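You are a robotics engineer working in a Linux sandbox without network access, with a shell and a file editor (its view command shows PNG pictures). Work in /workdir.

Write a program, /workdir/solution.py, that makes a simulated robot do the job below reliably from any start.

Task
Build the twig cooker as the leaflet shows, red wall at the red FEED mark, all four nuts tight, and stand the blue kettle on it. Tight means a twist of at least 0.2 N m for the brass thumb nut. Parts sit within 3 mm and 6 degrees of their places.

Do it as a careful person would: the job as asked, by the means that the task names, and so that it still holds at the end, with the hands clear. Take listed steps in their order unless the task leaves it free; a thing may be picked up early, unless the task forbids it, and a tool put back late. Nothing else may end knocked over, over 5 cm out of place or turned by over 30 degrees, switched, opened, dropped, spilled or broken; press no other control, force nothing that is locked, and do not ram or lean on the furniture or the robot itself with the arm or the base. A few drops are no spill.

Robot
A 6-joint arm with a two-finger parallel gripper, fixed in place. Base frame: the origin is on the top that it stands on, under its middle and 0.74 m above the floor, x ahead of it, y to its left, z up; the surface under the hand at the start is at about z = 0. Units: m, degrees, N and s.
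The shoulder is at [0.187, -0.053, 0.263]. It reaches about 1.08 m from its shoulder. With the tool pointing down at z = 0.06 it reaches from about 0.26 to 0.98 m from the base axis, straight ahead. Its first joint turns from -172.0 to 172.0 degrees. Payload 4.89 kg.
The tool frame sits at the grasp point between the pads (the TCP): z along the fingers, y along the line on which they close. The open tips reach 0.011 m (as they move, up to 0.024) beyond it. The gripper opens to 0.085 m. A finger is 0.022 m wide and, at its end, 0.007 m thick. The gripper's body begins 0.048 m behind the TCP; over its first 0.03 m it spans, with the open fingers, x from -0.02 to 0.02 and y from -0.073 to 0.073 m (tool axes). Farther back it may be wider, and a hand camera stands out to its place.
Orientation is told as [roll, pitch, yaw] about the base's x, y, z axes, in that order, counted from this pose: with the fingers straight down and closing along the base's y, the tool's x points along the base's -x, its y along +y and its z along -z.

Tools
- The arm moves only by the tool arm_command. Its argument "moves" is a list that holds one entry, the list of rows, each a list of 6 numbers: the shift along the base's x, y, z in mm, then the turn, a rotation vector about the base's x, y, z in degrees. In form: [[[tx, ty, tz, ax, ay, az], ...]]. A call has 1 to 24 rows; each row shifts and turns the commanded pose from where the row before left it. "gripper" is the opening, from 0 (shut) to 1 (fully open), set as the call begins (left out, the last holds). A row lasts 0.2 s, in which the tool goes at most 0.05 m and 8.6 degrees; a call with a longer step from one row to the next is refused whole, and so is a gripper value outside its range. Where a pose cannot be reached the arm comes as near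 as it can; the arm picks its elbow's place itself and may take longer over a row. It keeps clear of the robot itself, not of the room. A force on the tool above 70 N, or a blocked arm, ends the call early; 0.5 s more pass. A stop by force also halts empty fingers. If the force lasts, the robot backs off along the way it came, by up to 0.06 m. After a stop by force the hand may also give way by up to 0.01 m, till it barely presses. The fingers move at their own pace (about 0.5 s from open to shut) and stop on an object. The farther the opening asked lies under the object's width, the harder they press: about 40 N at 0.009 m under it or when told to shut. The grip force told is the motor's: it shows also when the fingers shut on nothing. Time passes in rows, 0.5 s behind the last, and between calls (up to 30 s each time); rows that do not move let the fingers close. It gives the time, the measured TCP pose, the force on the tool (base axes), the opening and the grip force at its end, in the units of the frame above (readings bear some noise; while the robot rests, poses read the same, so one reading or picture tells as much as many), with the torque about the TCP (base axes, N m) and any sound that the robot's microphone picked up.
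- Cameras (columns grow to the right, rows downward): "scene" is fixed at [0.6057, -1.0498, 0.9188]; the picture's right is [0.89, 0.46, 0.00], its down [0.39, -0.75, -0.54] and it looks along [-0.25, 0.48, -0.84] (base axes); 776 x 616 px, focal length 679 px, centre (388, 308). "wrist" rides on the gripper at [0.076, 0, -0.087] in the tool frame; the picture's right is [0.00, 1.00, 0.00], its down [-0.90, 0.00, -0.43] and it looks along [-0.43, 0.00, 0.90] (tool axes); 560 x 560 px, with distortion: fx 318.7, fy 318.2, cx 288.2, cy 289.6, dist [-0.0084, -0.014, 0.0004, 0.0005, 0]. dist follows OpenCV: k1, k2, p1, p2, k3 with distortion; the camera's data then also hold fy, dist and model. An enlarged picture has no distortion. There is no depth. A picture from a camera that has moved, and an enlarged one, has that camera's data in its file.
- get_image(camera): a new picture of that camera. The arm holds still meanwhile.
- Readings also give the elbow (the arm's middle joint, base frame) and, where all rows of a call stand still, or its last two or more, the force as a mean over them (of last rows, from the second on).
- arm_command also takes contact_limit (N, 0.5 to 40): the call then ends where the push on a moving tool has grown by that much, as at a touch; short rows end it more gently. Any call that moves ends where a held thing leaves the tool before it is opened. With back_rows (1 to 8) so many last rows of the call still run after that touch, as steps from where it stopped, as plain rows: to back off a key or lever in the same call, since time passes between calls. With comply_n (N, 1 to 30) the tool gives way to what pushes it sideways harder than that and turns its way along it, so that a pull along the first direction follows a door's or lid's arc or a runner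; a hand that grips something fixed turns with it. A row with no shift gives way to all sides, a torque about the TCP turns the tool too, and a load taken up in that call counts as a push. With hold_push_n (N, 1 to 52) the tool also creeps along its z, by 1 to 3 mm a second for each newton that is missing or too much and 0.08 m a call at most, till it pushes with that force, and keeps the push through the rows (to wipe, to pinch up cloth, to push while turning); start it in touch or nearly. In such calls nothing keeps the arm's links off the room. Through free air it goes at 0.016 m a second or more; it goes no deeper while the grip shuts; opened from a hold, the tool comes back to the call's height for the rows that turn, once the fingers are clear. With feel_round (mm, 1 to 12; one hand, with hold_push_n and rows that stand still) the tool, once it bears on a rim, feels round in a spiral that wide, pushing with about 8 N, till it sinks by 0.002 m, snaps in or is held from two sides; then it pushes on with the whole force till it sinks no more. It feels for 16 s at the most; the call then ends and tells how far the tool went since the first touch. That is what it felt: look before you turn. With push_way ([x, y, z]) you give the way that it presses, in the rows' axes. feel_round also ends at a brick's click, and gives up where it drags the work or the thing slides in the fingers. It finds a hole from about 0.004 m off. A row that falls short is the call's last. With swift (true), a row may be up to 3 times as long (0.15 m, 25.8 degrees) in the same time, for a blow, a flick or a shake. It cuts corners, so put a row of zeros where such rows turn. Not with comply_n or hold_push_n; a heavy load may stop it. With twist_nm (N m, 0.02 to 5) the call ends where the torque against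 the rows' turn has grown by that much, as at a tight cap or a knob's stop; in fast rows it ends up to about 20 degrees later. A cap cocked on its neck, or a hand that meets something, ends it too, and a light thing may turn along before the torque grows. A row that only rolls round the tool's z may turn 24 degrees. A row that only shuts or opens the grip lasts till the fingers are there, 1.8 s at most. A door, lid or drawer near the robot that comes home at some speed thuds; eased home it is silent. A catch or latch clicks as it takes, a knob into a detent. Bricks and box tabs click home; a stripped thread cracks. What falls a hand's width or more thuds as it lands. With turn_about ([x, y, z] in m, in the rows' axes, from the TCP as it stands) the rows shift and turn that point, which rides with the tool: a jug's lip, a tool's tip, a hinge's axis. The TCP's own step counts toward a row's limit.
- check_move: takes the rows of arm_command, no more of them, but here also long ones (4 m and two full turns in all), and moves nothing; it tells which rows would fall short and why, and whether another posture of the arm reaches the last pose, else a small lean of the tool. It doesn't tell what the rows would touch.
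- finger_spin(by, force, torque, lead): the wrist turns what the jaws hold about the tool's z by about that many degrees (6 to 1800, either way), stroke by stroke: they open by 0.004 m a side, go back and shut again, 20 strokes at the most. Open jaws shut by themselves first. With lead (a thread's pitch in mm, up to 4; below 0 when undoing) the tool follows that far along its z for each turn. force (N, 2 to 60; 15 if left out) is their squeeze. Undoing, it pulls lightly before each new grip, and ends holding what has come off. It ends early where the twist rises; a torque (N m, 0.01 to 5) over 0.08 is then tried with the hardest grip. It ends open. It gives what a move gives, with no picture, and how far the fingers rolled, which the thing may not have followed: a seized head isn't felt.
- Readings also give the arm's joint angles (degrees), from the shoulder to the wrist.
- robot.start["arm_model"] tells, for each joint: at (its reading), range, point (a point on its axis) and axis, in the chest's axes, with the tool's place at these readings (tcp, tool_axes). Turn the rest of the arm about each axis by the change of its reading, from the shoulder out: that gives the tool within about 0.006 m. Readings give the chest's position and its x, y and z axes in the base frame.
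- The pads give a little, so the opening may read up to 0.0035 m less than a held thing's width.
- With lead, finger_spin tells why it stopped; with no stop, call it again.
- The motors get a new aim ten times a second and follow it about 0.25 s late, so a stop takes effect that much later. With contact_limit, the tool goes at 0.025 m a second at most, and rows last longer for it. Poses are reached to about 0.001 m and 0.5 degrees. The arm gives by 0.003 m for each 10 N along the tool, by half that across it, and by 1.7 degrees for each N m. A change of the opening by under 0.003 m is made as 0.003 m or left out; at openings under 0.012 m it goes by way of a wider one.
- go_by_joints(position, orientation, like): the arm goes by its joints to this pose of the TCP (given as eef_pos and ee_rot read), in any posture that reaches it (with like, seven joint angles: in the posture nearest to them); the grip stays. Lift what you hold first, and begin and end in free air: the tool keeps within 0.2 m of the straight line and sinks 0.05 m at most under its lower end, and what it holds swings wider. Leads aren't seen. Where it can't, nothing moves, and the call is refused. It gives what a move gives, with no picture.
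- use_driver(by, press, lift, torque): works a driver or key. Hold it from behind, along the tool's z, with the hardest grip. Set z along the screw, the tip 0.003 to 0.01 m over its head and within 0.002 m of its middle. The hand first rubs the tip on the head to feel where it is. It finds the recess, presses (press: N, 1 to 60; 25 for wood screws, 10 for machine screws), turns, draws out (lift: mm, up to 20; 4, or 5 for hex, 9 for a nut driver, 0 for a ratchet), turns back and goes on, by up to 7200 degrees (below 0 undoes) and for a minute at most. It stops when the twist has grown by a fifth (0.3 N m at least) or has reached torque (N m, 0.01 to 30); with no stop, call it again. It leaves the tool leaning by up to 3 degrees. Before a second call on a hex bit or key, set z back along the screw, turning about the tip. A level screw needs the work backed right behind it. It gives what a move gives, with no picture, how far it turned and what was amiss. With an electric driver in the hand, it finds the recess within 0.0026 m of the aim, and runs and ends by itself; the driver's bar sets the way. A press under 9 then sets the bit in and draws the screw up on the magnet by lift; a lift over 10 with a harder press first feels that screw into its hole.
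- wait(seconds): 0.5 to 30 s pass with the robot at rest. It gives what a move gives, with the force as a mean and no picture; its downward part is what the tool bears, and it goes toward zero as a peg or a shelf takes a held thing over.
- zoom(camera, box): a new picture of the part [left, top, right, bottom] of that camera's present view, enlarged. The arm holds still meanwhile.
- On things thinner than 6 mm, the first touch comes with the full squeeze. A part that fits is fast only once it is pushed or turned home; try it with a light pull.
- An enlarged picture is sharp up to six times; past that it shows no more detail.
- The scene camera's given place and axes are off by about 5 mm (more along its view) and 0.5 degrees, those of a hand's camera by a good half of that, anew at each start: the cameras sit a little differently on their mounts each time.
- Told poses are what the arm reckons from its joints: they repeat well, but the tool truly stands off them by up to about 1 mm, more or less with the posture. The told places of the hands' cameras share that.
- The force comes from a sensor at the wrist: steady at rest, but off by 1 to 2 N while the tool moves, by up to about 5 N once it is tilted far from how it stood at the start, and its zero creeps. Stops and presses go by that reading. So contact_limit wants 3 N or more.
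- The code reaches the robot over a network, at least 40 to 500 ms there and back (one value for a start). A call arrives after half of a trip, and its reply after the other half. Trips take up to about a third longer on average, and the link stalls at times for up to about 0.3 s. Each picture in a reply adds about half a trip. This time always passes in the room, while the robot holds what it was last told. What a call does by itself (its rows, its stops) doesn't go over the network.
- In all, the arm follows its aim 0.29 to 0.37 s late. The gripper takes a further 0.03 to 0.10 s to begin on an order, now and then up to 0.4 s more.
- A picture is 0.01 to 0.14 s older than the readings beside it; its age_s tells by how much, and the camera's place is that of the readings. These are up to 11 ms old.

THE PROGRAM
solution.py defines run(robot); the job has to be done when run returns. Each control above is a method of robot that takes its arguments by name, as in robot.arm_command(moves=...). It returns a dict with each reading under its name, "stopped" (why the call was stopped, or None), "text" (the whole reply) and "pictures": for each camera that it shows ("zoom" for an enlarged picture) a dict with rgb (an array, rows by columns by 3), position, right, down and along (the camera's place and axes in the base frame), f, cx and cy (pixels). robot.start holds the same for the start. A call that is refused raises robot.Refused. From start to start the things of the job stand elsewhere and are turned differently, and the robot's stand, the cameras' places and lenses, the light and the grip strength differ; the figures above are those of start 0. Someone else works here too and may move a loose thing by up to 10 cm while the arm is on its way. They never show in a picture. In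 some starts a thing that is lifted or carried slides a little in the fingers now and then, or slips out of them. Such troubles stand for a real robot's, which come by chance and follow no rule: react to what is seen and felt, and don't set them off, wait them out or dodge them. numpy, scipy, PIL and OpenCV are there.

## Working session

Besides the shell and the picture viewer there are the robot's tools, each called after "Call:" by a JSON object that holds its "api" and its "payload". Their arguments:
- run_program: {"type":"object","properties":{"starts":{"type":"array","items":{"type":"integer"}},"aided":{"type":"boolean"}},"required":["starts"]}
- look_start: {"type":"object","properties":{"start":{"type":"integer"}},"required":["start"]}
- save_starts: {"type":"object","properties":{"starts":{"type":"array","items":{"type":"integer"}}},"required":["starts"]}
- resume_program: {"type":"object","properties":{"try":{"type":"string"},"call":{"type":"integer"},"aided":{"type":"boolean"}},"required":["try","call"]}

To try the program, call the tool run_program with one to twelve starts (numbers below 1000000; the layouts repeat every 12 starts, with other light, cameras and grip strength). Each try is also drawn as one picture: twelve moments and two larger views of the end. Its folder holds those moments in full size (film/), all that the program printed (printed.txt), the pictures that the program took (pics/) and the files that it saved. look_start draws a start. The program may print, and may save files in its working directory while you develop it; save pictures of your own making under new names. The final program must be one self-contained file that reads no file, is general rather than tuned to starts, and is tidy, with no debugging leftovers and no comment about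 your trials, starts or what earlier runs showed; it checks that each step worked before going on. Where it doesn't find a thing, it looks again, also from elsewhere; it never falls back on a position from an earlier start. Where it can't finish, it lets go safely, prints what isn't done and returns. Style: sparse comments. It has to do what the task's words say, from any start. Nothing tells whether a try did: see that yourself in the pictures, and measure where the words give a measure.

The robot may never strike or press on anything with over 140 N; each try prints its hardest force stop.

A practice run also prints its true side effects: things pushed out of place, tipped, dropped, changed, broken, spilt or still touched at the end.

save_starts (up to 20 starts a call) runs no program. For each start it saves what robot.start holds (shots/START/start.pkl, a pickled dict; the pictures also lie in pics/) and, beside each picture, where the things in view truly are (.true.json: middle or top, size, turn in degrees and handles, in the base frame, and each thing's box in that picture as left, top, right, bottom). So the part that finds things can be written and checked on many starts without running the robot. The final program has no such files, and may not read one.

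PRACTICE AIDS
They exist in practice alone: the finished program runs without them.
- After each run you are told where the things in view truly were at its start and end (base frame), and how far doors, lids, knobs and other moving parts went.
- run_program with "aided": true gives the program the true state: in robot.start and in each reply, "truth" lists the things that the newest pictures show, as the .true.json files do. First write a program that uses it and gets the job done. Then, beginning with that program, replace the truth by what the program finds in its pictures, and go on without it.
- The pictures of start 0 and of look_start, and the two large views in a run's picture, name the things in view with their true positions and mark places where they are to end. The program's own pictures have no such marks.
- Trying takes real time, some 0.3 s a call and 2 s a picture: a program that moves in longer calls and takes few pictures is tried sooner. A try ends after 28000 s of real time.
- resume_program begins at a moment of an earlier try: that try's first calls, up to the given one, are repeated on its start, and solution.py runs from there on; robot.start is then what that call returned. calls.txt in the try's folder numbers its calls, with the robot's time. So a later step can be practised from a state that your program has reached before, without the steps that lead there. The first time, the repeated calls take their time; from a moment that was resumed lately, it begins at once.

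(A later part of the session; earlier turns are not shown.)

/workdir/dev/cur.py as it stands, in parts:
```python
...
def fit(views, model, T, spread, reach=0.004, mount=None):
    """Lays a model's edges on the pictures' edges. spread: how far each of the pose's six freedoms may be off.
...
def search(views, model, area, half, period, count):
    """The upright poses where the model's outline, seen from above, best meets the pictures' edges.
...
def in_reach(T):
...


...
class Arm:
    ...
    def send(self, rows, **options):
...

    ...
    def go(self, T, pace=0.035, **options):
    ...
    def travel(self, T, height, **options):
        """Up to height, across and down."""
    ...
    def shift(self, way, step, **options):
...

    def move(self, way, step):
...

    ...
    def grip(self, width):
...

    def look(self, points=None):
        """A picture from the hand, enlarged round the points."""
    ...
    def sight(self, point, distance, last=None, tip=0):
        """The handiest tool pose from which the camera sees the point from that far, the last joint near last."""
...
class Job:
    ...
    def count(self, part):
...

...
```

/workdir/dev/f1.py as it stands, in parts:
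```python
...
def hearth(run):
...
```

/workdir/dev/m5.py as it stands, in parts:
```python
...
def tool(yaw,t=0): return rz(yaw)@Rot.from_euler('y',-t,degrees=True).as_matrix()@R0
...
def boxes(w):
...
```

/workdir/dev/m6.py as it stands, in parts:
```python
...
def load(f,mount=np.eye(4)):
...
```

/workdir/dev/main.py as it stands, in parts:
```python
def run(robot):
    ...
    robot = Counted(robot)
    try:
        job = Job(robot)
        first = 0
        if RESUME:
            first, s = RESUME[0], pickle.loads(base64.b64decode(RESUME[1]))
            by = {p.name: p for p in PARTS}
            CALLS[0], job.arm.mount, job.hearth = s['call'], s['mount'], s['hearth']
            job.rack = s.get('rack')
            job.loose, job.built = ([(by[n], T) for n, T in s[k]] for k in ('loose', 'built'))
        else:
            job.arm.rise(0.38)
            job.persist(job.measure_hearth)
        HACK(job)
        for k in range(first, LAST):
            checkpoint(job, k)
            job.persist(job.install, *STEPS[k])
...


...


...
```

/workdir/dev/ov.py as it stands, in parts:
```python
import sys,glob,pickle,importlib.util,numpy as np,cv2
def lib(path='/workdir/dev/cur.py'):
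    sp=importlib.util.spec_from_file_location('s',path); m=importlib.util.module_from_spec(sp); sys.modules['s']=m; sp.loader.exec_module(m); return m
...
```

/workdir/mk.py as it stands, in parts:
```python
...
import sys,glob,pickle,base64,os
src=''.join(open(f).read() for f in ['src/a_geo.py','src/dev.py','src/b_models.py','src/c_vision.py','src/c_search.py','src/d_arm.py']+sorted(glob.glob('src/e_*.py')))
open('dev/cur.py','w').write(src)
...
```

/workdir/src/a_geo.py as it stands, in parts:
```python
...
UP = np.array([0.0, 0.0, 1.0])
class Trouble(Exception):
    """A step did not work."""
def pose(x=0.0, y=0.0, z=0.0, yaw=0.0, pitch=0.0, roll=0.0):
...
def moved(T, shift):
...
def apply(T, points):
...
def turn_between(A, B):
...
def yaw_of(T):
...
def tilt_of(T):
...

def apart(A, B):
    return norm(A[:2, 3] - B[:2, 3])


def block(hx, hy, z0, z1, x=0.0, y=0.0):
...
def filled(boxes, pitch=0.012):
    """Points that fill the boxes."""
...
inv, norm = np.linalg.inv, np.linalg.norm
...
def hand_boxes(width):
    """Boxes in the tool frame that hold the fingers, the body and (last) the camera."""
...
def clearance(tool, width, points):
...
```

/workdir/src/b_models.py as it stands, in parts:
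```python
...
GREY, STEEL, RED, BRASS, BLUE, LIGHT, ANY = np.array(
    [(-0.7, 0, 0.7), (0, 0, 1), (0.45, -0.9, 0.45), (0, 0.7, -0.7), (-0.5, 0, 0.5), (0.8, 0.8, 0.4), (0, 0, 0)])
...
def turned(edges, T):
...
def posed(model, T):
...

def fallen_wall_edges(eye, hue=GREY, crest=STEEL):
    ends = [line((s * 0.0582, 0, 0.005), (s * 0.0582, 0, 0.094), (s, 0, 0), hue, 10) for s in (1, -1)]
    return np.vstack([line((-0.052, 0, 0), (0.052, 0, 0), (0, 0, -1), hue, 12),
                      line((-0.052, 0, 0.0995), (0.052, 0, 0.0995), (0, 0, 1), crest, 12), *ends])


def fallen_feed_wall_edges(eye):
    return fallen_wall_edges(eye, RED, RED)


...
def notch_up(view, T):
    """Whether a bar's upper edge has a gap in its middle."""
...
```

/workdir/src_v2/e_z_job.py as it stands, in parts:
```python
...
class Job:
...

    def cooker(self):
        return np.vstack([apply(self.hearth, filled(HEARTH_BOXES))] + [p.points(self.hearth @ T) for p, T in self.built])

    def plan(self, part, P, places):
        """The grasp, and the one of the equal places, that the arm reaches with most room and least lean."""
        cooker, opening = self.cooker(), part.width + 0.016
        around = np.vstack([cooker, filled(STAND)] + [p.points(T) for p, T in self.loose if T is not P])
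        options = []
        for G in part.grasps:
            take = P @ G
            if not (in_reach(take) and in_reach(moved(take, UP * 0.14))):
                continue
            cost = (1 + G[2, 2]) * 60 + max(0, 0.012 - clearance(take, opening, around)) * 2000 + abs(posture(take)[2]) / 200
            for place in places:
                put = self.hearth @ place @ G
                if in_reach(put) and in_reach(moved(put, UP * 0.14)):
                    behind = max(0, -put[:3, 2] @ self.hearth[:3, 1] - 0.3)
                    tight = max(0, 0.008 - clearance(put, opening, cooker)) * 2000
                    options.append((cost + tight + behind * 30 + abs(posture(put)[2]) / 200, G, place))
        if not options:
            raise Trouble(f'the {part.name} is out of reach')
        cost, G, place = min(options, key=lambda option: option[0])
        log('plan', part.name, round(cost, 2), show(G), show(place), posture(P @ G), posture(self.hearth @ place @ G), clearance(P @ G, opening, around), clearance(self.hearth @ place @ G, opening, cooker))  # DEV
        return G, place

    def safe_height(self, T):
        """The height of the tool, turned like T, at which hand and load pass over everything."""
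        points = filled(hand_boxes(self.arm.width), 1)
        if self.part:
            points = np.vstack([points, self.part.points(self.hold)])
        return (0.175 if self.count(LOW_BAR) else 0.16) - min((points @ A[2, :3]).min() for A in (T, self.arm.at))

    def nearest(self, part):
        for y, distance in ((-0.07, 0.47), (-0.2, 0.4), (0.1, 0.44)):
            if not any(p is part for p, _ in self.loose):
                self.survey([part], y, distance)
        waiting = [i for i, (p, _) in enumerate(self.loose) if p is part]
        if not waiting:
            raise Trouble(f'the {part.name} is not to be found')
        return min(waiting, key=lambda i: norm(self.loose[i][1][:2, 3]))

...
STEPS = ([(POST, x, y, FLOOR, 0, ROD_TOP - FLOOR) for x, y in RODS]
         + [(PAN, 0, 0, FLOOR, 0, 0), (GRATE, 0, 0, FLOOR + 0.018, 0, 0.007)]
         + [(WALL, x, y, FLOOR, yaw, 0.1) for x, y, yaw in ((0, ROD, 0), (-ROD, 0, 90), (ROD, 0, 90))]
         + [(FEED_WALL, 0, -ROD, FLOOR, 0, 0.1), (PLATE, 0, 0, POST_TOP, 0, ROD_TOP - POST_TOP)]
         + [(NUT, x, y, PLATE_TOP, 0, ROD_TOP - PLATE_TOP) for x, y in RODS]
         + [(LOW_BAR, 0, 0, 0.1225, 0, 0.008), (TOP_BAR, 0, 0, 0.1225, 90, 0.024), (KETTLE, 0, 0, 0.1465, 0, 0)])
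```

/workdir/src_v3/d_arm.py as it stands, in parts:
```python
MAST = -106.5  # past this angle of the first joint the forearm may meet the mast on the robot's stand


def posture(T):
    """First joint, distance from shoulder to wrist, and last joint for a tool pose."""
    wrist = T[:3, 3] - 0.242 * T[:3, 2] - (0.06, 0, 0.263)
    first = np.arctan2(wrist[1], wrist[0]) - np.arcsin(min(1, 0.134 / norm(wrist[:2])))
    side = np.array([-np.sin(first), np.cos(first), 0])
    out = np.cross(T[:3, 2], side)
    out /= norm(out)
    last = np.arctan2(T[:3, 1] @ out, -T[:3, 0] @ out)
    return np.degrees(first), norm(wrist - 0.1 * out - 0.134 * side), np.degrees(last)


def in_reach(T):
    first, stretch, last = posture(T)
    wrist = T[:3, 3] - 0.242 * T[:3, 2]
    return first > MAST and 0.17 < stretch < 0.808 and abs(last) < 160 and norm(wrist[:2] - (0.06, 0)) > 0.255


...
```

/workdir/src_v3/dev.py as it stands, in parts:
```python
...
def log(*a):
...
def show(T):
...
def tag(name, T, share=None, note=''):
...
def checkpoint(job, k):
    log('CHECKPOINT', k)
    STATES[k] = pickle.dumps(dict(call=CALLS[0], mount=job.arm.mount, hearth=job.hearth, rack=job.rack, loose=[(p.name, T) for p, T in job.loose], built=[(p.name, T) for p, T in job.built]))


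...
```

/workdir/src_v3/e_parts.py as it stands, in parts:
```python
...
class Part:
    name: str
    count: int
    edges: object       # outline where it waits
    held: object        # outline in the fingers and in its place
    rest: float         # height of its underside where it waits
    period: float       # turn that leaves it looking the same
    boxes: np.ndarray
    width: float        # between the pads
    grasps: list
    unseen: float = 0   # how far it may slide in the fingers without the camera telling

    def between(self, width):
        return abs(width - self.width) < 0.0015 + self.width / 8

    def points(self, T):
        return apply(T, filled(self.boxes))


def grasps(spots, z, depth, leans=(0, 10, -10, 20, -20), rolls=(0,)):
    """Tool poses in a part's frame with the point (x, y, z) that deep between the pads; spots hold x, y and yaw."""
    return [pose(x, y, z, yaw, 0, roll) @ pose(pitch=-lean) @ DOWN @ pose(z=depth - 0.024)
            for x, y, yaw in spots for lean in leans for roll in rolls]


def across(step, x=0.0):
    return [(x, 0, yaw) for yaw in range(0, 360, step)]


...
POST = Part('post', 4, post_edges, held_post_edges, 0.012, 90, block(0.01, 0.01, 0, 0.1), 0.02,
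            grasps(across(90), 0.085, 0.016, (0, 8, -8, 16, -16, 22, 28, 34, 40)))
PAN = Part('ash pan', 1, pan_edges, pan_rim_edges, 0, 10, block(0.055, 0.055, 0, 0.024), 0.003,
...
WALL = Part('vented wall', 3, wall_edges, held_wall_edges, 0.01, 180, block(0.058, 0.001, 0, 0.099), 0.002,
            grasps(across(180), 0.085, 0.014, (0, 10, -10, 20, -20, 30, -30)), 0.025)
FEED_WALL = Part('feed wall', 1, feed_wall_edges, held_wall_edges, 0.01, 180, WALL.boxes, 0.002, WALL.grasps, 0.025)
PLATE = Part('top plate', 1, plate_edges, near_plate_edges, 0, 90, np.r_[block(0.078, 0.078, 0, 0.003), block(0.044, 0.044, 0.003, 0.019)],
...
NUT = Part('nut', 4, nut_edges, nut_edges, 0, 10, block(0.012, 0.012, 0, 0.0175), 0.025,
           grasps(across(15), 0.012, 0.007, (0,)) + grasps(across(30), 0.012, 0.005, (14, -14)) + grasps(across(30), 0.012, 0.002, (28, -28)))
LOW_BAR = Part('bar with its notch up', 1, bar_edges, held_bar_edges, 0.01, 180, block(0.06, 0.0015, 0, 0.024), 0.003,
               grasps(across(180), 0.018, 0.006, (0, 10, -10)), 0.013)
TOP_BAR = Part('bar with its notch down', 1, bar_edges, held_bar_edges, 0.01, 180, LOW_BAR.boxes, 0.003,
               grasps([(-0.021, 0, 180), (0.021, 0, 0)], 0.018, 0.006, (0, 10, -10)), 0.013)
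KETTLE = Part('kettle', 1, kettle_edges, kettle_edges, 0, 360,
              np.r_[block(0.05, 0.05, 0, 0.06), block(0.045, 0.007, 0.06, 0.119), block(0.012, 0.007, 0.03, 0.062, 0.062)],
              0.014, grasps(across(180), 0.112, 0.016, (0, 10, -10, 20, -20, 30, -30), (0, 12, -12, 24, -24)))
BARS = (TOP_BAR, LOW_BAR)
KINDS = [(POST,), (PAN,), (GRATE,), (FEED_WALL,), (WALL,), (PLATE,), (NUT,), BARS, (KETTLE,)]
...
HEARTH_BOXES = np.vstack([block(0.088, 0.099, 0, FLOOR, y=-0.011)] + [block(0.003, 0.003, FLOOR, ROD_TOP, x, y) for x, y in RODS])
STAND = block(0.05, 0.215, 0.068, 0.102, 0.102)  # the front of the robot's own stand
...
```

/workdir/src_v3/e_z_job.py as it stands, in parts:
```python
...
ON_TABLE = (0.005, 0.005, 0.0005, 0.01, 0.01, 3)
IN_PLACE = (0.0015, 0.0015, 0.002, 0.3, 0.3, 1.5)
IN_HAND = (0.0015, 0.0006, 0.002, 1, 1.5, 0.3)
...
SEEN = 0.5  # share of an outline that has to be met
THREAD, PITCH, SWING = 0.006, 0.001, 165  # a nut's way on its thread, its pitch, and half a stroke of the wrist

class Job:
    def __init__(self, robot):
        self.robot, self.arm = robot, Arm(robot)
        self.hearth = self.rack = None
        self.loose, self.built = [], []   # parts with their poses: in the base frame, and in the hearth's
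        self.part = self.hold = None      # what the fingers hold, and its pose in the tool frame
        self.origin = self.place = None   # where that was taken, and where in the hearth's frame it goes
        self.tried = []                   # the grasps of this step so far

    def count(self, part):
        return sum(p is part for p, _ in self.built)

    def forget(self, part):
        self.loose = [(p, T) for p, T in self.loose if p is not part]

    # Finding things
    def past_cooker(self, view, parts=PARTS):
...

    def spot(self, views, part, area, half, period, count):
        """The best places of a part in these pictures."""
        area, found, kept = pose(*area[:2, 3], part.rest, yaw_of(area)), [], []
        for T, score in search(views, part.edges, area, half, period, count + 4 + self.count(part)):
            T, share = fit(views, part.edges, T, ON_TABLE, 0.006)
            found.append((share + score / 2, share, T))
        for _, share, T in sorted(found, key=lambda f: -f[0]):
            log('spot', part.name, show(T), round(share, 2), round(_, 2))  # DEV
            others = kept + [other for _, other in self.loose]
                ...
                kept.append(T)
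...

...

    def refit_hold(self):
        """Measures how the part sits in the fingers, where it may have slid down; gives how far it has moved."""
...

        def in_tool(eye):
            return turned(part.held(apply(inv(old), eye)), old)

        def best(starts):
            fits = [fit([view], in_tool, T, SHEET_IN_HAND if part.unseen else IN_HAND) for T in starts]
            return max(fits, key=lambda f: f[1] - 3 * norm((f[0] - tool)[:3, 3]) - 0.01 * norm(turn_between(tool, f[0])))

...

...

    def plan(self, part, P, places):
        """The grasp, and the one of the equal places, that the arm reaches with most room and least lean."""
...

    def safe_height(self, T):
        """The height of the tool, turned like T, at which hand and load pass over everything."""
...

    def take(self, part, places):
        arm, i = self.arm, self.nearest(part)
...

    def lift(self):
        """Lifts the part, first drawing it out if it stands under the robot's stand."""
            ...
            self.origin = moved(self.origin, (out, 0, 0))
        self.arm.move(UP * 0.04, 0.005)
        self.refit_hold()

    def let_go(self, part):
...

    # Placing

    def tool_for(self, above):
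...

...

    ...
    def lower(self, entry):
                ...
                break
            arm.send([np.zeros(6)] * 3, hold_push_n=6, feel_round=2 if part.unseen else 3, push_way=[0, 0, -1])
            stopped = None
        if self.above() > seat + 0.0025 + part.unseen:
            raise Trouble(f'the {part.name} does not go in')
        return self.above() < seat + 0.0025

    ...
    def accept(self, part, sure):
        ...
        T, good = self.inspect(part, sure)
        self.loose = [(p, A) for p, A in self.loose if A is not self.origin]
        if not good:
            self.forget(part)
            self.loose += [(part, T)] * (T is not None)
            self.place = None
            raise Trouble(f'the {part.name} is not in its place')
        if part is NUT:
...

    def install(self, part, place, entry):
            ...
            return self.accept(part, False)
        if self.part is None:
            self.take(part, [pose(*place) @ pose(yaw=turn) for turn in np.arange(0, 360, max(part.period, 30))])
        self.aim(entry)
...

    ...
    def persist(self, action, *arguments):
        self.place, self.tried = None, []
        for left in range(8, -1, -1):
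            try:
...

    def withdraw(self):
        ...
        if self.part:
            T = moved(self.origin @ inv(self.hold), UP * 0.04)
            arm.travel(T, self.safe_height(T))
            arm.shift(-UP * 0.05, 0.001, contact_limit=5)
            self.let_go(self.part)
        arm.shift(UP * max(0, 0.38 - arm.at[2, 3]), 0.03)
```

```bash
cd /workdir && cat > dev/ed.py <<'E'
def sub(path, old, new, n=1):
    path='/workdir/src/'+path
    s=open(path).read(); assert s.count(old)>=1, (path, old[:60]); assert n==0 or s.count(old)==n, (path, old[:60], s.count(old))
    open(path,'w').write(s.replace(old,new))
def between(path, a, b, new):
    path='/workdir/src/'+path
    s=open(path).read(); i=s.index(a); j=s.index(b,i+1)
    open(path,'w').write(s[:i]+new+s[j:])
E
python - <<'E'
import sys; sys.path.insert(0,'dev')
from ed import *
sub('a_geo.py','''def apart(A, B):''','''def has_fallen(T):
    return tilt_of(T) > 15


def apart(A, B):''')
between('d_arm.py','def posture(T):','def in_reach','''def wrist_of(T):
    """First joint, the axis of the arm's bends, and the way from the fourth joint to the fifth for a tool pose."""
    wrist = T[:3, 3] - 0.242 * T[:3, 2] - SHOULDER
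    first = np.arctan2(wrist[1], wrist[0]) - np.arcsin(min(1, 0.134 / norm(wrist[:2])))
    side = np.array([-np.sin(first), np.cos(first), 0])
    out = np.cross(T[:3, 2], side)
    return first, side, out / norm(out)


def posture(T):
    """First joint, distance from shoulder to wrist, and last joint for a tool pose."""
    first, side, out = wrist_of(T)
    last = np.arctan2(T[:3, 1] @ out, -T[:3, 0] @ out)
    return np.degrees(first), norm(wrist_joints(T)[-1] - SHOULDER), np.degrees(last)


def wrist_joints(T):
    _, side, out = wrist_of(T)
    return T[:3, 3] - np.cumsum([0.242 * T[:3, 2], 0.1 * out, 0.134 * side], axis=0)


''')
sub('d_arm.py',"MAST = -106.5","SHOULDER = np.array([0.06, 0, 0.263])\nMAST = -106.5")
sub('d_arm.py','''    wrist = T[:3, 3] - 0.242 * T[:3, 2]
    return first > MAST and 0.17 < stretch < 0.808 and abs(last) < 160 and norm(wrist[:2] - (0.06, 0)) > 0.255''','''    return first > MAST and 0.17 < stretch < 0.808 and abs(last) < 160 and norm((wrist_joints(T)[0] - SHOULDER)[:2]) > 0.255''')
sub('e_parts.py','''camera telling

''','''camera telling
    holder: tuple = ()  # boxes of what it waits in
    fallen: object = None  # outline when it has fallen over
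    lies: tuple = ()    # its poses over a spot of the table after a fall
    turning: tuple = ()  # grasps that turn it up again

''')
sub('e_parts.py','''        return apply(T, filled(self.boxes))
''','''        return apply(T, filled(self.boxes))

    def middle(self, T):
        return apply(T, self.boxes[0].mean(0))

    def covers(self, T, point):
        low, high = self.boxes[0]
        return (abs(apply(inv(T), point) - (low + high) / 2) < np.maximum((high - low) / 2, (0.015, 0.015, 0.1))).all()

    def outline(self, T):
        return self.fallen if has_fallen(T) else self.edges
''')
sub('e_parts.py','''(0, 8, -8, 16, -16, 22, 28, 34, 40)))''','''(0, 8, -8, 16, -16, 22, 28, 34, 40)),
            holder=np.r_[block(0.025, 0.025, -0.012, 0), block(0.003, 0.003, 0, 0.028)], fallen=fallen_post_edges,
            lies=[pose(z=z, pitch=-90) @ pose(z=-0.05) for z in (0.01, 0.022)] + [pose(), pose(z=0.012)],
            turning=(grasps(across(180), 0.08, 0.001, (45, -45, 52, -52, 58, -58))
                     + grasps(across(180), 0.05, 0.004, (75, -75, 90, -90))))''')
sub('e_parts.py','''(0, 10, -10, 20, -20, 30, -30)), 0.025)
FEED_WALL = Part('feed wall', 1, feed_wall_edges, held_wall_edges, 0.01, 180, WALL.boxes, 0.002, WALL.grasps, 0.025)''','''(0, 10, -10, 20, -20, 30, -30)), 0.025,
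            holder=block(0.05, 0.025, -0.01, 0.021), fallen=fallen_wall_edges,
            lies=[pose(z=0.072, roll=34) @ pose(z=-0.0495), pose(z=0.01)])
FEED_WALL = Part('feed wall', 1, feed_wall_edges, held_wall_edges, 0.01, 180, WALL.boxes, 0.002, WALL.grasps, 0.025, WALL.holder)''')
sub('e_parts.py','''0.002, (28, -28)))''','''0.002, (28, -28)),
           fallen=fallen_nut_edges,
           lies=[pose(z=0.012, pitch=-90) @ pose(z=-0.011), pose(z=0.0048, pitch=-53), pose(z=0.018, pitch=180), pose(), pose(z=0.01)],
           turning=(grasps(across(180), 0.013, 0.002, (28, -28, 38, -38, 45, -45, 52, -52))
                    + [G @ pose(0.01) for G in grasps(across(30), 0.0155, 0, (-123,))]))''')
sub('e_parts.py','''0.006, (0, 10, -10)), 0.013)
TOP''','''0.006, (0, 10, -10)), 0.013, block(0.05, 0.025, -0.01, 0.008))
TOP''')
sub('e_parts.py','''0.006, (0, 10, -10)), 0.013)
KETTLE''','''0.006, (0, 10, -10)), 0.013, LOW_BAR.holder)
KETTLE''')
sub('b_models.py','''def fallen_wall_edges(eye, hue=GREY, crest=STEEL):''','''def fallen_wall_edges(eye):''')
sub('b_models.py','''(s, 0, 0), hue, 10) for''','''(s, 0, 0), GREY, 10) for''')
sub('b_models.py','''(0, 0, -1), hue, 12),''','''(0, 0, -1), GREY, 12),''')
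sub('b_models.py','''(0, 0, 1), crest, 12), *ends])


def fallen_feed_wall_edges(eye):
    return fallen_wall_edges(eye, RED, RED)
''','''(0, 0, 1), STEEL, 12), *ends])
''')
E
python mk.py; python - <<'E'
import sys; sys.path.insert(0,'/workdir/dev')
from ov import *
S=lib(); pose=S.pose
def rep(P,G,w):
    T=P@G; c=S.apply(T,S.filled(S.hand_boxes(w),1))
    tips=S.apply(T,[(s*0.011,0,0.0234) for s in (1,-1)])
    return f'lean {np.degrees(np.arccos(-T[2,2])):.0f} cam {"high" if T[2,0]>0 else "low "} low {c[:,2].min()*1000:.1f} tips {tips[:,[0,2]].ravel().round(4)*1000}'
for lean,sx in ((-123,0.01),(123,0.01),(123,-0.01),(-123,-0.01)):
    G=S.grasps([(0,0,0)],0.0155,0,(lean,))[0]@pose(sx)
    print(lean,sx,rep(S.NUT.lies[2],G,0.041),'|',rep(S.NUT.lies[0],G,0.041),'|',rep(pose(yaw=180)@S.NUT.lies[0]@pose(yaw=180),G,0.041))
for G in S.NUT.turning[:8]: print(rep(S.NUT.lies[0],G,0.041),'|',rep(pose(),G,0.041))
for G in S.POST.turning[:6]+S.POST.turning[12:16]: print(rep(S.POST.lies[0],G,0.036),'|',rep(pose(),G,0.036))
E
```

```text
-123 0.01 lean 57 cam low  low -31.5 tips [-11.9 -14.8   0.    3.7] | lean 33 cam high low 12.7 tips [-21.8  23.9  -3.3  12. ] | lean 147 cam low  low -235.6 tips [21.8  0.1  3.3 12. ]
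123 0.01 lean 57 cam high low 2.0 tips [-10.9  20.4   1.    2. ] | lean 147 cam high low -234.5 tips [13.4 22.9 -5.  11. ] | lean 33 cam low  low 1.8 tips [-13.4   1.1   5.   13. ]
123 -0.01 lean 57 cam high low -14.8 tips [ -0.    3.7  11.9 -14.8] | lean 147 cam high low -245.4 tips [ -3.3  12.  -21.8   0.1] | lean 33 cam low  low 12.7 tips [ 3.3 12.  21.8 23.9]
-123 -0.01 lean 57 cam low  low -14.7 tips [-1.   2.  10.9 20.4] | lean 33 cam high low 1.8 tips [-5.  13.  13.4  1.1] | lean 147 cam low  low -224.7 tips [  5.   11.  -13.4  22.9]
lean 118 cam low  low -147.7 tips [ 4.4  2.9 -5.9 22.4] | lean 28 cam low  low 7.5 tips [-9.1  6.6 10.4 16.9]
lean 62 cam low  low -27.0 tips [-5.9  1.6  4.4 21.1] | lean 28 cam high low 7.5 tips [-10.4  16.9   9.1   6.6]
lean 128 cam low  low -179.2 tips [ 5.9  4.2 -7.7 21.5] | lean 38 cam low  low 5.7 tips [-7.8  5.1  9.5 18.7]
lean 52 cam low  low -2.2 tips [-7.7  2.5  5.9 19.8] | lean 38 cam high low 5.7 tips [-9.5 18.7  7.8  5.1]
lean 135 cam low  low -200.1 tips [ 6.8  5.2 -8.8 20.8] | lean 45 cam low  low 4.6 tips [-6.8  4.2  8.8 19.8]
lean 45 cam low  low 3.6 tips [-8.8  3.2  6.8 18.8] | lean 45 cam high low 4.6 tips [-8.8 19.8  6.8  4.2]
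lean 142 cam low  low -217.9 tips [ 7.5  6.3 -9.8 19.9] | lean 52 cam low  low -1.2 tips [-5.7  3.5  7.9 20.8]
lean 38 cam low  low 4.7 tips [-9.8  4.1  7.5 17.7] | lean 52 cam high low 3.6 tips [-7.9 20.8  5.7  3.5]
lean 135 cam low  low -202.8 tips [-21.9   2.5 -37.5  18.1] | lean 45 cam low  low 71.9 tips [-7.5 71.9  8.1 87.5]
lean 45 cam low  low 1.9 tips [-37.5   1.9 -21.9  17.5] | lean 45 cam high low 71.9 tips [-8.1 87.5  7.5 71.9]
lean 142 cam low  low -220.6 tips [-21.1   3.5 -38.4  17.1] | lean 52 cam low  low 66.5 tips [-6.5 71.1  7.1 88.4]
lean 38 cam low  low 3.0 tips [-38.4   2.9 -21.1  16.5] | lean 52 cam high low 70.9 tips [-7.1 88.4  6.5 71.1]
lean 148 cam low  low -233.2 tips [-20.5   4.5 -39.1  16.2] | lean 58 cam low  low 51.4 tips [-5.5 70.5  6.2 89.1]
lean 32 cam low  low 4.1 tips [-39.1   3.8 -20.5  15.5] | lean 58 cam high low 70.1 tips [-6.2 89.1  5.5 70.5]
lean 165 cam low  low -251.0 tips [11.5 10.4 -9.7 16.1] | lean 75 cam low  low -19.9 tips [ 0.4 38.5  6.1 59.7]
lean 15 cam low  low 4.5 tips [-9.7  3.9 11.5  9.6] | lean 75 cam high low 20.5 tips [-6.1 59.7 -0.4 38.5]
lean 180 cam low  low -250.0 tips [ 11.   13.4 -11.   13.4] | lean 90 cam low  low -50.0 tips [ 3.4 39.   3.4 61. ]
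lean 0 cam low  low 7.5 tips [-11.    6.6  11.    6.6] | lean 90 cam high low -6.0 tips [-3.4 61.  -3.4 39. ]
```

```bash
cd /workdir && python - <<'E'
import sys; sys.path.insert(0,'dev')
from ed import *
sub('e_parts.py','''    turning: tuple = ()  # grasps that turn it up again
''','''    alike: tuple = ()   # turns that leave it lying the same
    turning: tuple = ()  # grasps that turn it up again
''')
sub('e_parts.py','''            turning=(grasps(across(180), 0.08''','''            alike=[pose(), pose(z=0.1, roll=180)],
            turning=(grasps(across(180), 0.08''')
sub('e_parts.py','''           turning=(grasps(across(180), 0.013''','''           alike=[pose(yaw=yaw) for yaw in range(0, 180, 30)],
           turning=(grasps(across(180), 0.013''')
sub('e_parts.py','grasps(across(30), 0.0155, 0, (-123,))','grasps(across(180), 0.014, 0.003, (123,))')
f='e_z_job.py'
sub(f,'''IN_PLACE =''','''TUMBLED = (0.004, 0.004, 0.004, 6, 6, 0.01)
IN_PLACE =''')
sub(f,'''        self.tried = []                   # the grasps of this step so far
''','''        self.tried = []                   # the grasps of this step so far
        self.seen = []                    # the parts as they were first found
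''')
sub(f,'''    def forget(self, part):
        self.loose = [(p, T) for p, T in self.loose if p is not part]
''','''    def waiting(self, part):
        return [T for p, T in self.loose if p is part]

    def forget(self, part):
        self.loose = [(p, T) for p, T in self.loose if p is not part]

    def strike(self, P):
        self.loose = [(p, T) for p, T in self.loose if T is not P]
''')
between(f,'    def spot(self, views','    def refit_hold','''    def spot(self, views, part, area, half, period, count, lies=None):
        """The best places of a part in these pictures, as it waits or as it may lie."""
        area, found, kept = pose(*area[:2, 3], 0, yaw_of(area)), [], []
        for A in lies or [pose(z=part.rest)]:
            model = posed(part.outline(A), A)
            for T, score in search(views, model, area, half, period, count + 4 + self.count(part)):
                T, share = fit(views, model, T, ON_TABLE, 0.006)
                T, share = fit(views, part.fallen, T @ A, TUMBLED, 0.005) if has_fallen(A) else (T @ A, share)
                leans = has_fallen(A) and part is WALL and share > 0.72  # its top edge alone would pass for an upright wall
                found.append((share + score / 2 + leans, share, T))
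        for _, share, T in sorted(found, key=lambda f: -f[0]):
            log('spot', part.name, show(T), round(share, 2), round(_, 2))  # DEV
            taken = any(p.covers(A, part.middle(T)) for p, A in self.loose + [(part, A) for A in kept])
            if share > 0.65 and norm(part.middle(T)[:2] - self.hearth[:2, 3]) > 0.095 and not taken:
                kept.append(T)
        return kept[:count]

    def survey(self, y, distance):
        """Finds all the parts that wait to be fitted."""
        arm, views, self.loose = self.arm, [], []
        for x in (0.38, 0.15, -0.15, -0.38):
            try:
                T = arm.sight(apply(self.hearth, (x, y, 0)), distance)
            except Trouble:
                continue
            arm.travel(T, 0.3)
            views.append(self.past_cooker(arm.look()))
        for kind in KINDS:
            wanted, found = [p for p in kind for _ in range(p.count - self.count(p))], []
            if wanted and self.rack is not None and kind in ((WALL,), BARS):
                found = self.spot(views, kind[0], self.rack, (0.008, 0.3), 8, len(wanted))
            if len(found) < len(wanted):
                found = max(found, self.spot(views, kind[0], self.hearth, TABLE, kind[0].period, len(wanted)), key=len)
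            if found and kind[0] is FEED_WALL:
                self.rack = found[0]
            self.loose += zip(wanted, found)
        self.seen = max(self.seen, list(self.loose), key=len)
        return views

    def examine(self, part, P):
        """Looks closely round P, from three sides, for a part that may have fallen."""
        arm, views, middle = self.arm, [], part.middle(P)
        self.strike(P)
        side = np.sign(posture(arm.at)[2]) or 1
        for last in (100, 0, -100):
            arm.travel(arm.sight(middle, 0.33, last * side, 10), 0.24)
            views.append(self.past_cooker(arm.look(middle + filled(block(0.08, 0.08, -0.01, 0.03), 1))))
        found = self.spot(views, part, pose(*middle), (0.07, 0.07), 360, 1, part.lies)
        log('NOTE examined', part.name, [round(tilt_of(T)) for T in found])  # DEV
        [tag(part.outline(T).__name__, T) for T in found]  # DEV
        self.loose += [(part, T) for T in found]
        return bool(found)

    def nearest(self, part):
        """The next part of that kind. A leaning wall comes first, other fallen parts come last."""
        if part.lies and self.origin is not None:
            self.examine(part, self.origin)
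        for y, distance in ((-0.07, 0.47), (-0.2, 0.4), (0.1, 0.44)):
            if not self.waiting(part):
                views = self.survey(y, distance)
                if part.lies and len(self.waiting(part)) < part.count - self.count(part):
                    any(self.examine(part, T) for T in self.spot(views, part, self.hearth, TABLE, 360, 3, part.lies))
        if not self.waiting(part):
            raise Trouble(f'the {part.name} is not to be found')
        return min(self.waiting(part), key=lambda T: (has_fallen(T) != (part is WALL), norm(T[:2, 3])))

    def recheck(self, part, spread, least=SEEN):
        """Looks whether the part that is to be taken is still there, and just where."""
        P = self.origin
        view, flat = self.arm.look(part.points(P)), pose(*part.middle(P))
        in_cooker = apart(P, self.hearth) < 0.1 and not part.unseen
        model = posed(part.held if in_cooker and not has_fallen(P) else part.outline(P), inv(flat) @ P)
        T, share = fit([view], model, flat, spread, 1.3 * spread[0])
        if part.unseen and share < 0.95 and spread is ON_TABLE:
            fits = [fit([view], model, moved(T, P[:3, 0] * x), spread, 0.006) for x in np.arange(-0.032, 0.033, 0.008)]
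            T, share = max(fits + [(T, share)], key=lambda f: f[1] - 2 * apart(f[0], T))
        tag(part.outline(P).__name__, T @ inv(flat) @ P, share)  # DEV
        if share < least:
            self.forget(part)
            raise Trouble(f'the {part.name} is not where it was')
        self.strike(P)
        self.origin = T @ inv(flat) @ P
        self.loose.append((part, self.origin))
        return view

''')
sub(f,'''        def in_tool(eye):
            return turned(part.held(apply(inv(old), eye)), old)

''','')
sub(f,'fit([view], in_tool, T,','fit([view], posed(part.held, old), T,')
between(f,'    def plan(self','    def safe_height','''    def cooker(self):
        return np.vstack([apply(self.hearth, filled(HEARTH_BOXES))] + [p.points(self.hearth @ T) for p, T in self.built])

    def obstacles(self, part, P):
        """Points that fill all that stands round the part at P."""
        holders = [apply(T, filled(p.holder)) for p, T in self.seen if len(p.holder) and (has_fallen(P) or not len(part.holder))]
        return np.vstack([self.cooker(), filled(STAND)] + holders + [p.points(T) for p, T in self.loose if T is not P])

    def effort(self, part, tool, points, margin):
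        """What it costs to bring the open hand there, by its lean, its lack of room and the twist of the wrist."""
        opening, joints = part.width + 0.016, wrist_joints(tool)
        if tool[2, 2] > -0.45 or not (in_reach(tool) and in_reach(moved(tool, UP * 0.14))):
            return np.inf
        if apply(tool, filled(hand_boxes(opening), 1))[:, 2].min() < 0 or joints[:, 2].min() < 0.08:
            return np.inf
        room = min(clearance(tool, opening, points), norm(points - joints[:, None], axis=2).min() - 0.07)
        behind = apply(inv(self.hearth), joints[joints[:, 2] < 0.3])[:, 1].max(initial=0) - 0.2  # the leaflet stands there
        behind = max(0, behind * 200, (-tool[:3, 2] @ self.hearth[:3, 1] - 0.3) * 30 * (apart(tool, self.hearth) < 0.12))
        return (1 + tool[2, 2]) * 30 + max(0, margin - room) * 2000 + CRAMPED * (room < 0) + behind + abs(posture(tool)[2]) / 200

    def picks(self, part, P, grasps):
        """The grasps that the arm can bring to the part at P, each with its cost."""
        around = self.obstacles(part, self.origin)
        for G in grasps:
            again = sum(apart(T, P @ G) < 0.005 and norm(turn_between(T, P @ G)) < 12 for T in self.tried)
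            cost = self.effort(part, P @ G, around, 0.012) + 10 * again
            if cost < np.inf:
                yield cost, G

    def best(self, part, options, limit=np.inf):
        cost, *choice = min(options, key=lambda option: option[0], default=[np.inf])
        if cost >= limit:
            self.forget(part)
            raise Trouble(f'the {part.name} is out of reach')
        log('plan', part.name, round(cost, 2), *map(show, choice))  # DEV
        return choice

    def plan(self, part, P, places):
        """The grasp, and the one of the equal places, that the arm reaches with most room and least lean."""
        cooker = self.cooker()
        return self.best(part, [(cost + self.effort(part, self.hearth @ place @ G, cooker, 0.008), G, place)
                                for cost, G in self.picks(part, P, part.grasps) for place in places])

''')
between(f,'    def take(self','    def lift(self','''    def hover(self, part, T):
        height = max(self.safe_height(T), T[2, 3] + 0.04)
        self.arm.travel(moved(T, UP * (height - T[2, 3])), height, gripper=(part.width + 0.016) / 0.085)

    def grasp(self, part, G):
        arm = self.arm
        arm.go(moved(self.origin @ G, UP * 0.03), 0.005, contact_limit=6)
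        self.recheck(part, ON_TABLE)
        self.tried.append(self.origin @ G)
        arm.go(self.origin @ G, 0.005, contact_limit=6)
        self.recheck(part, (0.002, 0.002, 0.0005, 0.01, 0.01, 1))
        arm.grip(0)
        if not part.between(arm.width):
            raise Trouble(f'the fingers missed the {part.name}')
        log('hold vs nominal', show(inv(arm.at) @ self.origin @ G), 'grip', arm.reply['gripper_force'], arm.width)  # DEV
        self.strike(self.origin)
        del self.tried[-1]
        self.part, self.hold = part, inv(G)
        self.hold[[0, 2], 3] = (inv(arm.at) @ self.origin)[[0, 2], 3]
        self.lift()

    def take(self, part, places):
        self.place, self.origin = None, self.nearest(part)
        if has_fallen(self.origin):
            self.stand_up(places) if part is WALL else self.turn_up(part)
            raise Trouble(f'the {part.name} had fallen over')
        G, self.place = self.plan(part, self.origin, places)
        self.hover(part, self.origin @ G)
        view = self.recheck(part, ON_TABLE, 0.8 if part is NUT and not self.tried else SEEN)
        if part is LOW_BAR and not notch_up(view, self.origin):
            self.loose = [(BARS[p is TOP_BAR] if p in BARS else p, T) for p, T in self.loose]
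            raise Trouble('this is the other bar')
        self.grasp(part, G)
        self.refit_hold()

''')
sub(f,'''        self.arm.move(UP * 0.04, 0.005)
        self.refit_hold()
''','''        self.arm.move(UP * 0.04, 0.005)
''')
sub(f,'''    # Placing
''','''    def set_down(self, P):
        arm, part = self.arm, self.part
        T = moved(P @ inv(self.hold), UP * (0.025 + part.unseen))
        arm.travel(T, self.safe_height(T))
        arm.shift(-UP * (0.03 + part.unseen), 0.001, contact_limit=4)
        self.origin = P
        self.let_go(part)

    # Fallen parts

    def free_spots(self, around):
        """Roomy spots of the table, between places where things have stood."""
        places = np.array([p.middle(T)[:2] for p, T in self.seen] + [self.hearth[:2, 3]])
        spots, kept = (places[:, None] + places).reshape(-1, 2) / 2, []
        room = KDTree(around[:, :2]).query(spots)[0]
        for i in np.argsort(-room):
            if room[i] > 0.03 and all(norm(spots[i] - other) > 0.06 for other in kept):
                kept.append(spots[i])
        return kept[:6]

    def turn_up(self, part):
        """Sets a fallen part down on a free spot, as near upright as one grasp can turn it."""
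        around = self.obstacles(part, self.origin)
        tree = KDTree(around)
        goals = [pose(*spot, 0.002, yaw) @ A for spot in self.free_spots(around) for yaw in range(0, 360, 30) for A in (pose(), part.lies[0])]
        goals = [T for T in goals if tree.query(part.points(T))[0].min() > 0.02]
        picks = [(cost, G, A) for A in part.alike for cost, G in self.picks(part, self.origin @ A, part.turning)]
        options = [(cost + self.effort(part, T @ G, around, 0.02) + tilt_of(T) / 2, A @ G, T @ inv(A))
                   for cost, G, A in sorted(picks, key=lambda pick: pick[0])[:16] for T in goals]
        G, goal = self.best(part, options, CRAMPED)
        self.hover(part, self.origin @ G)
        self.grasp(part, G)
        self.set_down(goal)

    def stand_up(self, places):
        """Sweeps a leaning wall upright by its top edge, so that it drops back into its slot."""
        arm, P = self.arm, self.origin
        lean = np.degrees(np.arctan2(P[2, 1], P[2, 2]))
        upright = pose(*P[:3, 3], yaw_of(P))
        G, _ = self.plan(WALL, upright, places)
        path = [moved(upright @ G, apply(upright @ pose(roll=angle), (0, 0, 0.099)) - apply(upright, (0, 0, 0.099)))
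                for angle in np.linspace(lean, 0, 8)]
        tip = min(apply(path[0], (s * 0.011, 0, 0.024))[2] for s in (1, -1))
        path = [moved(T, UP * (apply(P, (0, 0, 0.099))[2] - 0.006 - tip)) for T in path]
        back = upright[:3, 1] * np.sign(lean) * 0.007
        self.hover(WALL, path[0])
        arm.go(path[0], 0.005, contact_limit=6)
        for T in path[1:]:
            arm.go(moved(T, back), 0.005, contact_limit=8)
        self.origin = upright
        self.strike(P)
        self.let_go(WALL)

    # Placing
''')
sub(f,'''            arm.send([np.zeros(6)] * 3, hold_push_n=6, feel_round=2 if part.unseen else 3, push_way=[0, 0, -1])
''','''            arm.send([np.zeros(6)] * 3, hold_push_n=6, feel_round=2 if part.unseen else 3, push_way=[0, 0, -1])
            if norm(turn_between(arm.at, self.tool_for(0))) > 4:
                raise Trouble(f'the {part.name} has turned the hand')
''')
sub(f,'''        self.loose = [(p, A) for p, A in self.loose if A is not self.origin]
''','''        self.strike(self.origin)
''')
sub(f,'''            self.place = None
            raise Trouble(f'the {part.name} is not in its place')''','''            self.place = self.origin = None
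            raise Trouble(f'the {part.name} is not in its place')''')
sub(f,'''        if self.part is None:
            self.take(''','''        if self.part and self.place is None:
            self.set_down(self.origin)
        if self.part is None:
            self.take(''')
sub(f,'''        self.place, self.tried = None, []
        for left in range(8, -1, -1):''','''        self.origin, self.place, self.tried = None, None, []
        for left in range(11, -1, -1):''')
sub(f,'''            T = moved(self.origin @ inv(self.hold), UP * 0.04)
            arm.travel(T, self.safe_height(T))
            arm.shift(-UP * 0.05, 0.001, contact_limit=5)
            self.let_go(self.part)
''','''            self.set_down(self.origin)
''')
sub(f,'''THREAD, PITCH''','''TABLE = (0.65, 0.5)  # how far from the hearth things are sought
CRAMPED = 1000  # cost of a pose in which the hand may touch something
THREAD, PITCH''')
sub('dev.py',"rack=job.rack, loose","rack=job.rack, seen=[(p.name, T) for p, T in job.seen], loose")
E
sed -i "s/            job.rack = s.get('rack')/            job.rack = s.get('rack')\n            job.seen = [(by[n], T) for n, T in s.get('seen', [])]/" dev/main.py; python mk.py; cat dev/t9.py | head -40; grep -h "\] plan" runs/020_start*/log.txt runs/015_start*/log.txt | awk '{print $(NF-1), $NF, $4, $5}' | sort -n | head -12
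```

```text
# planner on mixed layouts
import sys,json,collections; sys.path.insert(0,'/workdir/dev')
from ov import *
S=lib(); S.log=lambda *a: LOG.append(a); LOG=[]
by={p.name:p for p in S.PARTS}
runs={}
for r in sorted(glob.glob('/workdir/runs/01[25]_start*')):
    st=pickle.load(open(r+'/states.pkl','rb'))
    k=0 if 0 in st and pickle.loads(st[0])['loose'] else 1
    if k in st:
        s=pickle.loads(st[k])
        if k==1: s['loose'].append(('post',[T for n,T in s['loose'] if n=='post'][0]@S.pose(0.0001)))
        runs.setdefault(int(r.split('start')[-1])%12,s)
def frame(s):
    c=lambda n: np.mean([T[:3,3] for m,T in s['loose'] if m in n],0)
    a,b=c(('post','vented wall','feed wall')),c(('grate','kettle','ash pan','top plate'))
    d=b-a; return S.pose(*((a+b)/2)[:2],0,np.degrees(np.arctan2(d[1],d[0])))
F={k:frame(s) for k,s in runs.items()}
print({k:S.show(f) for k,f in F.items()})
rng=np.random.default_rng(int(sys.argv[1])); bad=collections.Counter(); n=0
class R: start=dict(ee_rot=[0,0,0],eef_pos=[.4,0,.3],wrist_force=[0,0,0],grip_width=.085)
for a in runs:
  for b in rng.choice(list(runs),int(sys.argv[2]),replace=False):
    M=F[a]@S.pose(*rng.uniform(-.015,.015,2),0,rng.uniform(-3,3))@S.inv(F[b]); job=S.Job(R); job.hearth=M@runs[b]['hearth']
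    job.loose=[(by[m],M@T) for m,T in runs[b]['loose']]; n+=1
    for part,place,entry in S.STEPS:
        if not any(p is part for p,_ in job.loose): bad['missing '+part.name]+=1; continue
        i=job.nearest(part); P=job.loose[i][1]
        try:
            G,pl=job.plan(part,P,[S.pose(*place)@S.pose(yaw=t) for t in np.arange(0,360,max(part.period,30))]); l=LOG[-1]
            if l[-2]<0.002 or l[-1]<0.001: bad[f'tight {part.name} robot {a}']+=1; print(a,b,l[1:3],l[-2:],P[:2,3].round(2))
            del job.loose[i]
        except S.Trouble as e:
            bad[f'{e} robot {a}']+=1; pl=S.pose(*place); print(a,b,e,P[:2,3].round(3),round(S.yaw_of(P)))
        job.built.append((part,pl))
print(n,bad)
0.0055 0.0067 nut 18.26
0.0061 0.0067 nut 17.02
0.0073 0.028 vented wall
0.0074 0.028 vented wall
0.0078 0.028 vented wall
0.008 0.0038 bar with
0.0099 0.0066 nut 7.59
0.01 0.0066 nut 7.46
0.0107 0.0066 nut 6.17
0.0107 0.0066 nut 6.26
0.0111 0.0066 nut 5.44
0.0114 0.0093 post 12.24
```

```bash
cd /workdir && python - <<'E'
import sys; sys.path.insert(0,'dev')
from ed import *
f='e_z_job.py'
sub(f,'''        self.place, self.origin = None, self.nearest(part)
        if has_fallen(self.origin):
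            self.stand_up(places) if part is WALL else self.turn_up(part)
''','''        self.place = None
        self.origin = self.nearest(part)
        if has_fallen(self.origin):
            (self.stand_up if part is WALL else self.turn_up)(part)
''')
sub(f,'''            self.loose += [(part, T)] * (T is not None)
            self.place = self.origin = None
''','''            self.place = None
            if T is not None:
                self.loose, self.origin = self.loose + [(part, T)], None
''')
sub(f,'self.recheck(part, ON_TABLE, 0.8 if part is NUT and not self.tried else SEEN)','self.recheck(part, ON_TABLE)')
sub(f,'def recheck(self, part, spread, least=SEEN):','def recheck(self, part, spread):')
sub(f,'''        if share < least:
''','''        if share < (0.75 if model_is_nut else SEEN):
'''.replace('model_is_nut','part is NUT and not has_fallen(P)'))
between(f,'    def stand_up','    # Placing','''    def stand_up(self, part):
        """Sweeps a leaning wall upright by its top edge, so that it drops back into its slot."""
        arm, P, edge = self.arm, self.origin, (0, 0, 0.099)
        lean, upright = np.degrees(np.arctan2(P[2, 1], P[2, 2])), pose(*P[:3, 3], yaw_of(P))
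        T = upright @ self.best(part, self.picks(part, upright, part.grasps))[0]
        tips = apply(T, [(0.011, 0, 0.024), (-0.011, 0, 0.024)])
        T = moved(T, UP * (apply(upright, edge)[2] - 0.006 - tips[:, 2].min()))
        path = [moved(T, apply(upright @ pose(roll=lean * k), edge) - apply(upright, edge)) for k in np.linspace(1, -0.04, 7)]
        self.hover(part, path[0])
        arm.go(path[0], 0.005, contact_limit=6)
        for T in path:
            arm.go(moved(T, upright[:3, 1] * np.sign(lean) * 0.008), 0.005, contact_limit=8)
            arm.look()  # DEV
        self.strike(P)
        self.origin = upright
        self.let_go(part)

''')
between(f,'    def survey(self','        for kind in KINDS:','''    def tour(self, sights, height, points=None):
        """Pictures from those of the sights that the arm can reach."""
        views = []
        for sight in sights:
            try:
                T = self.arm.sight(*sight)
            except Trouble:
                continue
            self.arm.travel(T, height)
            views.append(self.past_cooker(self.arm.look(points)))
        return views

    def survey(self, y, distance):
        """Finds all the parts that wait to be fitted."""
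        self.loose = []
        views = self.tour([(apply(self.hearth, (x, y, 0)), distance) for x in (0.38, 0.15, -0.15, -0.38)], 0.3)
''')
between(f,'''        arm, views, middle = self.arm, [], part.middle(P)''','''        found = self.spot(views, part, pose(*middle)''','''        middle, side = part.middle(P), np.sign(posture(self.arm.at)[2]) or 1
        self.strike(P)
        if apply(inv(self.hearth), middle)[1] > LEAFLET:
            return False
        views = self.tour([(middle, 0.35, last * side, 10) for last in (100, 0, -100)], 0.26,
                          middle + filled(block(0.08, 0.08, -0.01, 0.03), 1))
''')
sub(f,'''CRAMPED = 1000''','''LEAFLET = 0.2  # how far behind the hearth's middle the leaflet may begin
CRAMPED = 1000''')
sub(f,'''[:, 1].max(initial=0) - 0.2  # the leaflet stands there
        behind = max(0, behind * 200, (-tool[:3, 2] @ self.hearth[:3, 1] - 0.3) * 30 * (apart(tool, self.hearth) < 0.12))
        return (1 + tool[2, 2]) * 30 + max(0, margin - room) * 2000 + CRAMPED * (room < 0) + behind + abs(posture(tool)[2]) / 200''','''[:, 1].max(initial=0) - LEAFLET
        return ((1 + tool[2, 2]) * 30 + max(0, margin - room) * 2000 + CRAMPED * (room < 0) + max(0, behind) * 200
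                + abs(posture(tool)[2]) / 200)''')
E
python mk.py; cat > dev/t10.py <<'E'
# old against new planner on logged layouts
import sys,collections,time; sys.path.insert(0,'/workdir/dev')
from ov import *
S=lib(); O=lib('/workdir/runs/020_start100/solution.py'); S.log=O.log=lambda *a:None
class R: start=dict(ee_rot=[0,0,0],eef_pos=[.4,0,.3],wrist_force=[0,0,0],grip_width=.085)
for r in sorted(glob.glob('/workdir/runs/020_start*')):
    s=pickle.loads(pickle.load(open(r+'/states.pkl','rb'))[1]); jobs=[]
    for M in (S,O):
        by={p.name:p for p in M.PARTS}; j=M.Job(R); j.hearth=s['hearth']; j.loose=[(by[m],T) for m,T in s['loose']]; j.built=[(by[m],T) for m,T in s['built']]; j.seen=list(j.loose); jobs.append(j)
    n,o=jobs; out=[]; t0=time.time()
    for k in range(1,18):
        part,place,_=S.STEPS[k]; op=O.STEPS[k][0]
        if not n.waiting(part): continue
        pl=[S.pose(*place)@S.pose(yaw=t) for t in np.arange(0,360,max(part.period,30))]
        n.origin=None; P=n.origin=n.nearest(part); i=o.nearest(op)
        G,A=n.plan(part,P,pl); G0,A0=o.plan(op,o.loose[i][1],pl)
        def d(G,A):
            T=n.hearth@A@G; J=S.apply(S.inv(n.hearth),S.wrist_joints(T)); 
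            return f'lean {np.degrees(np.arccos(-G[2,2])):.0f} back {-T[:3,2]@n.hearth[:3,1]:.2f} J {J[:,1].max():.2f}/{J[:,2].min():.2f}'
        if abs(G[2,2]-G0[2,2])>0.005 or (not np.allclose(A@G,A0@G0,atol=1e-3) and G[2,2]>-0.95): out.append(f'{k}: {d(G0,A0)} -> {d(G,A)}')
        n.strike(P); del o.loose[i]; n.built.append((part,A)); o.built.append((op,A0))
    print(r[-3:],f'{time.time()-t0:.0f}s',*out,sep=' | ')
E
python dev/t10.py; grep -h "fit nut_edges" runs/01[25]_start*/log.txt runs/020_start1{00,01,03,04,05,06,07,08,09,10,11}/log.txt | grep -v "in hand\|placed" | sed 's/.*) \([0-9.]*\) shot.*/\1/' | sort -n | head -20 | tr '\n' ' '
```

```text
100 | 29s | 10: lean 0 back 0.00 J 0.13/0.38 -> lean 10 back -0.12 J 0.10/0.38
101 | 30s
102 | 30s
103 | 30s
104 | 28s | 1: lean 22 back -0.00 J 0.22/0.29 -> lean 22 back 0.37 J 0.30/0.32 | 10: lean 0 back 0.00 J 0.13/0.38 -> lean 10 back -0.12 J 0.10/0.38
105 | 28s
106 | 28s
107 | 27s
108 | 27s | 1: lean 22 back -0.00 J 0.21/0.29 -> lean 22 back 0.37 J 0.28/0.33
109 | 26s | 10: lean 0 back -0.00 J 0.14/0.38 -> lean 10 back -0.12 J 0.10/0.38
110 | 28s
111 | 28s
0.0 0.0 0.0 0.0 0.0 0.0 0.12 0.31 0.71 0.76 0.77 0.8 0.81 0.81 0.84 0.84 0.85 0.85 0.85 0.85 
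```

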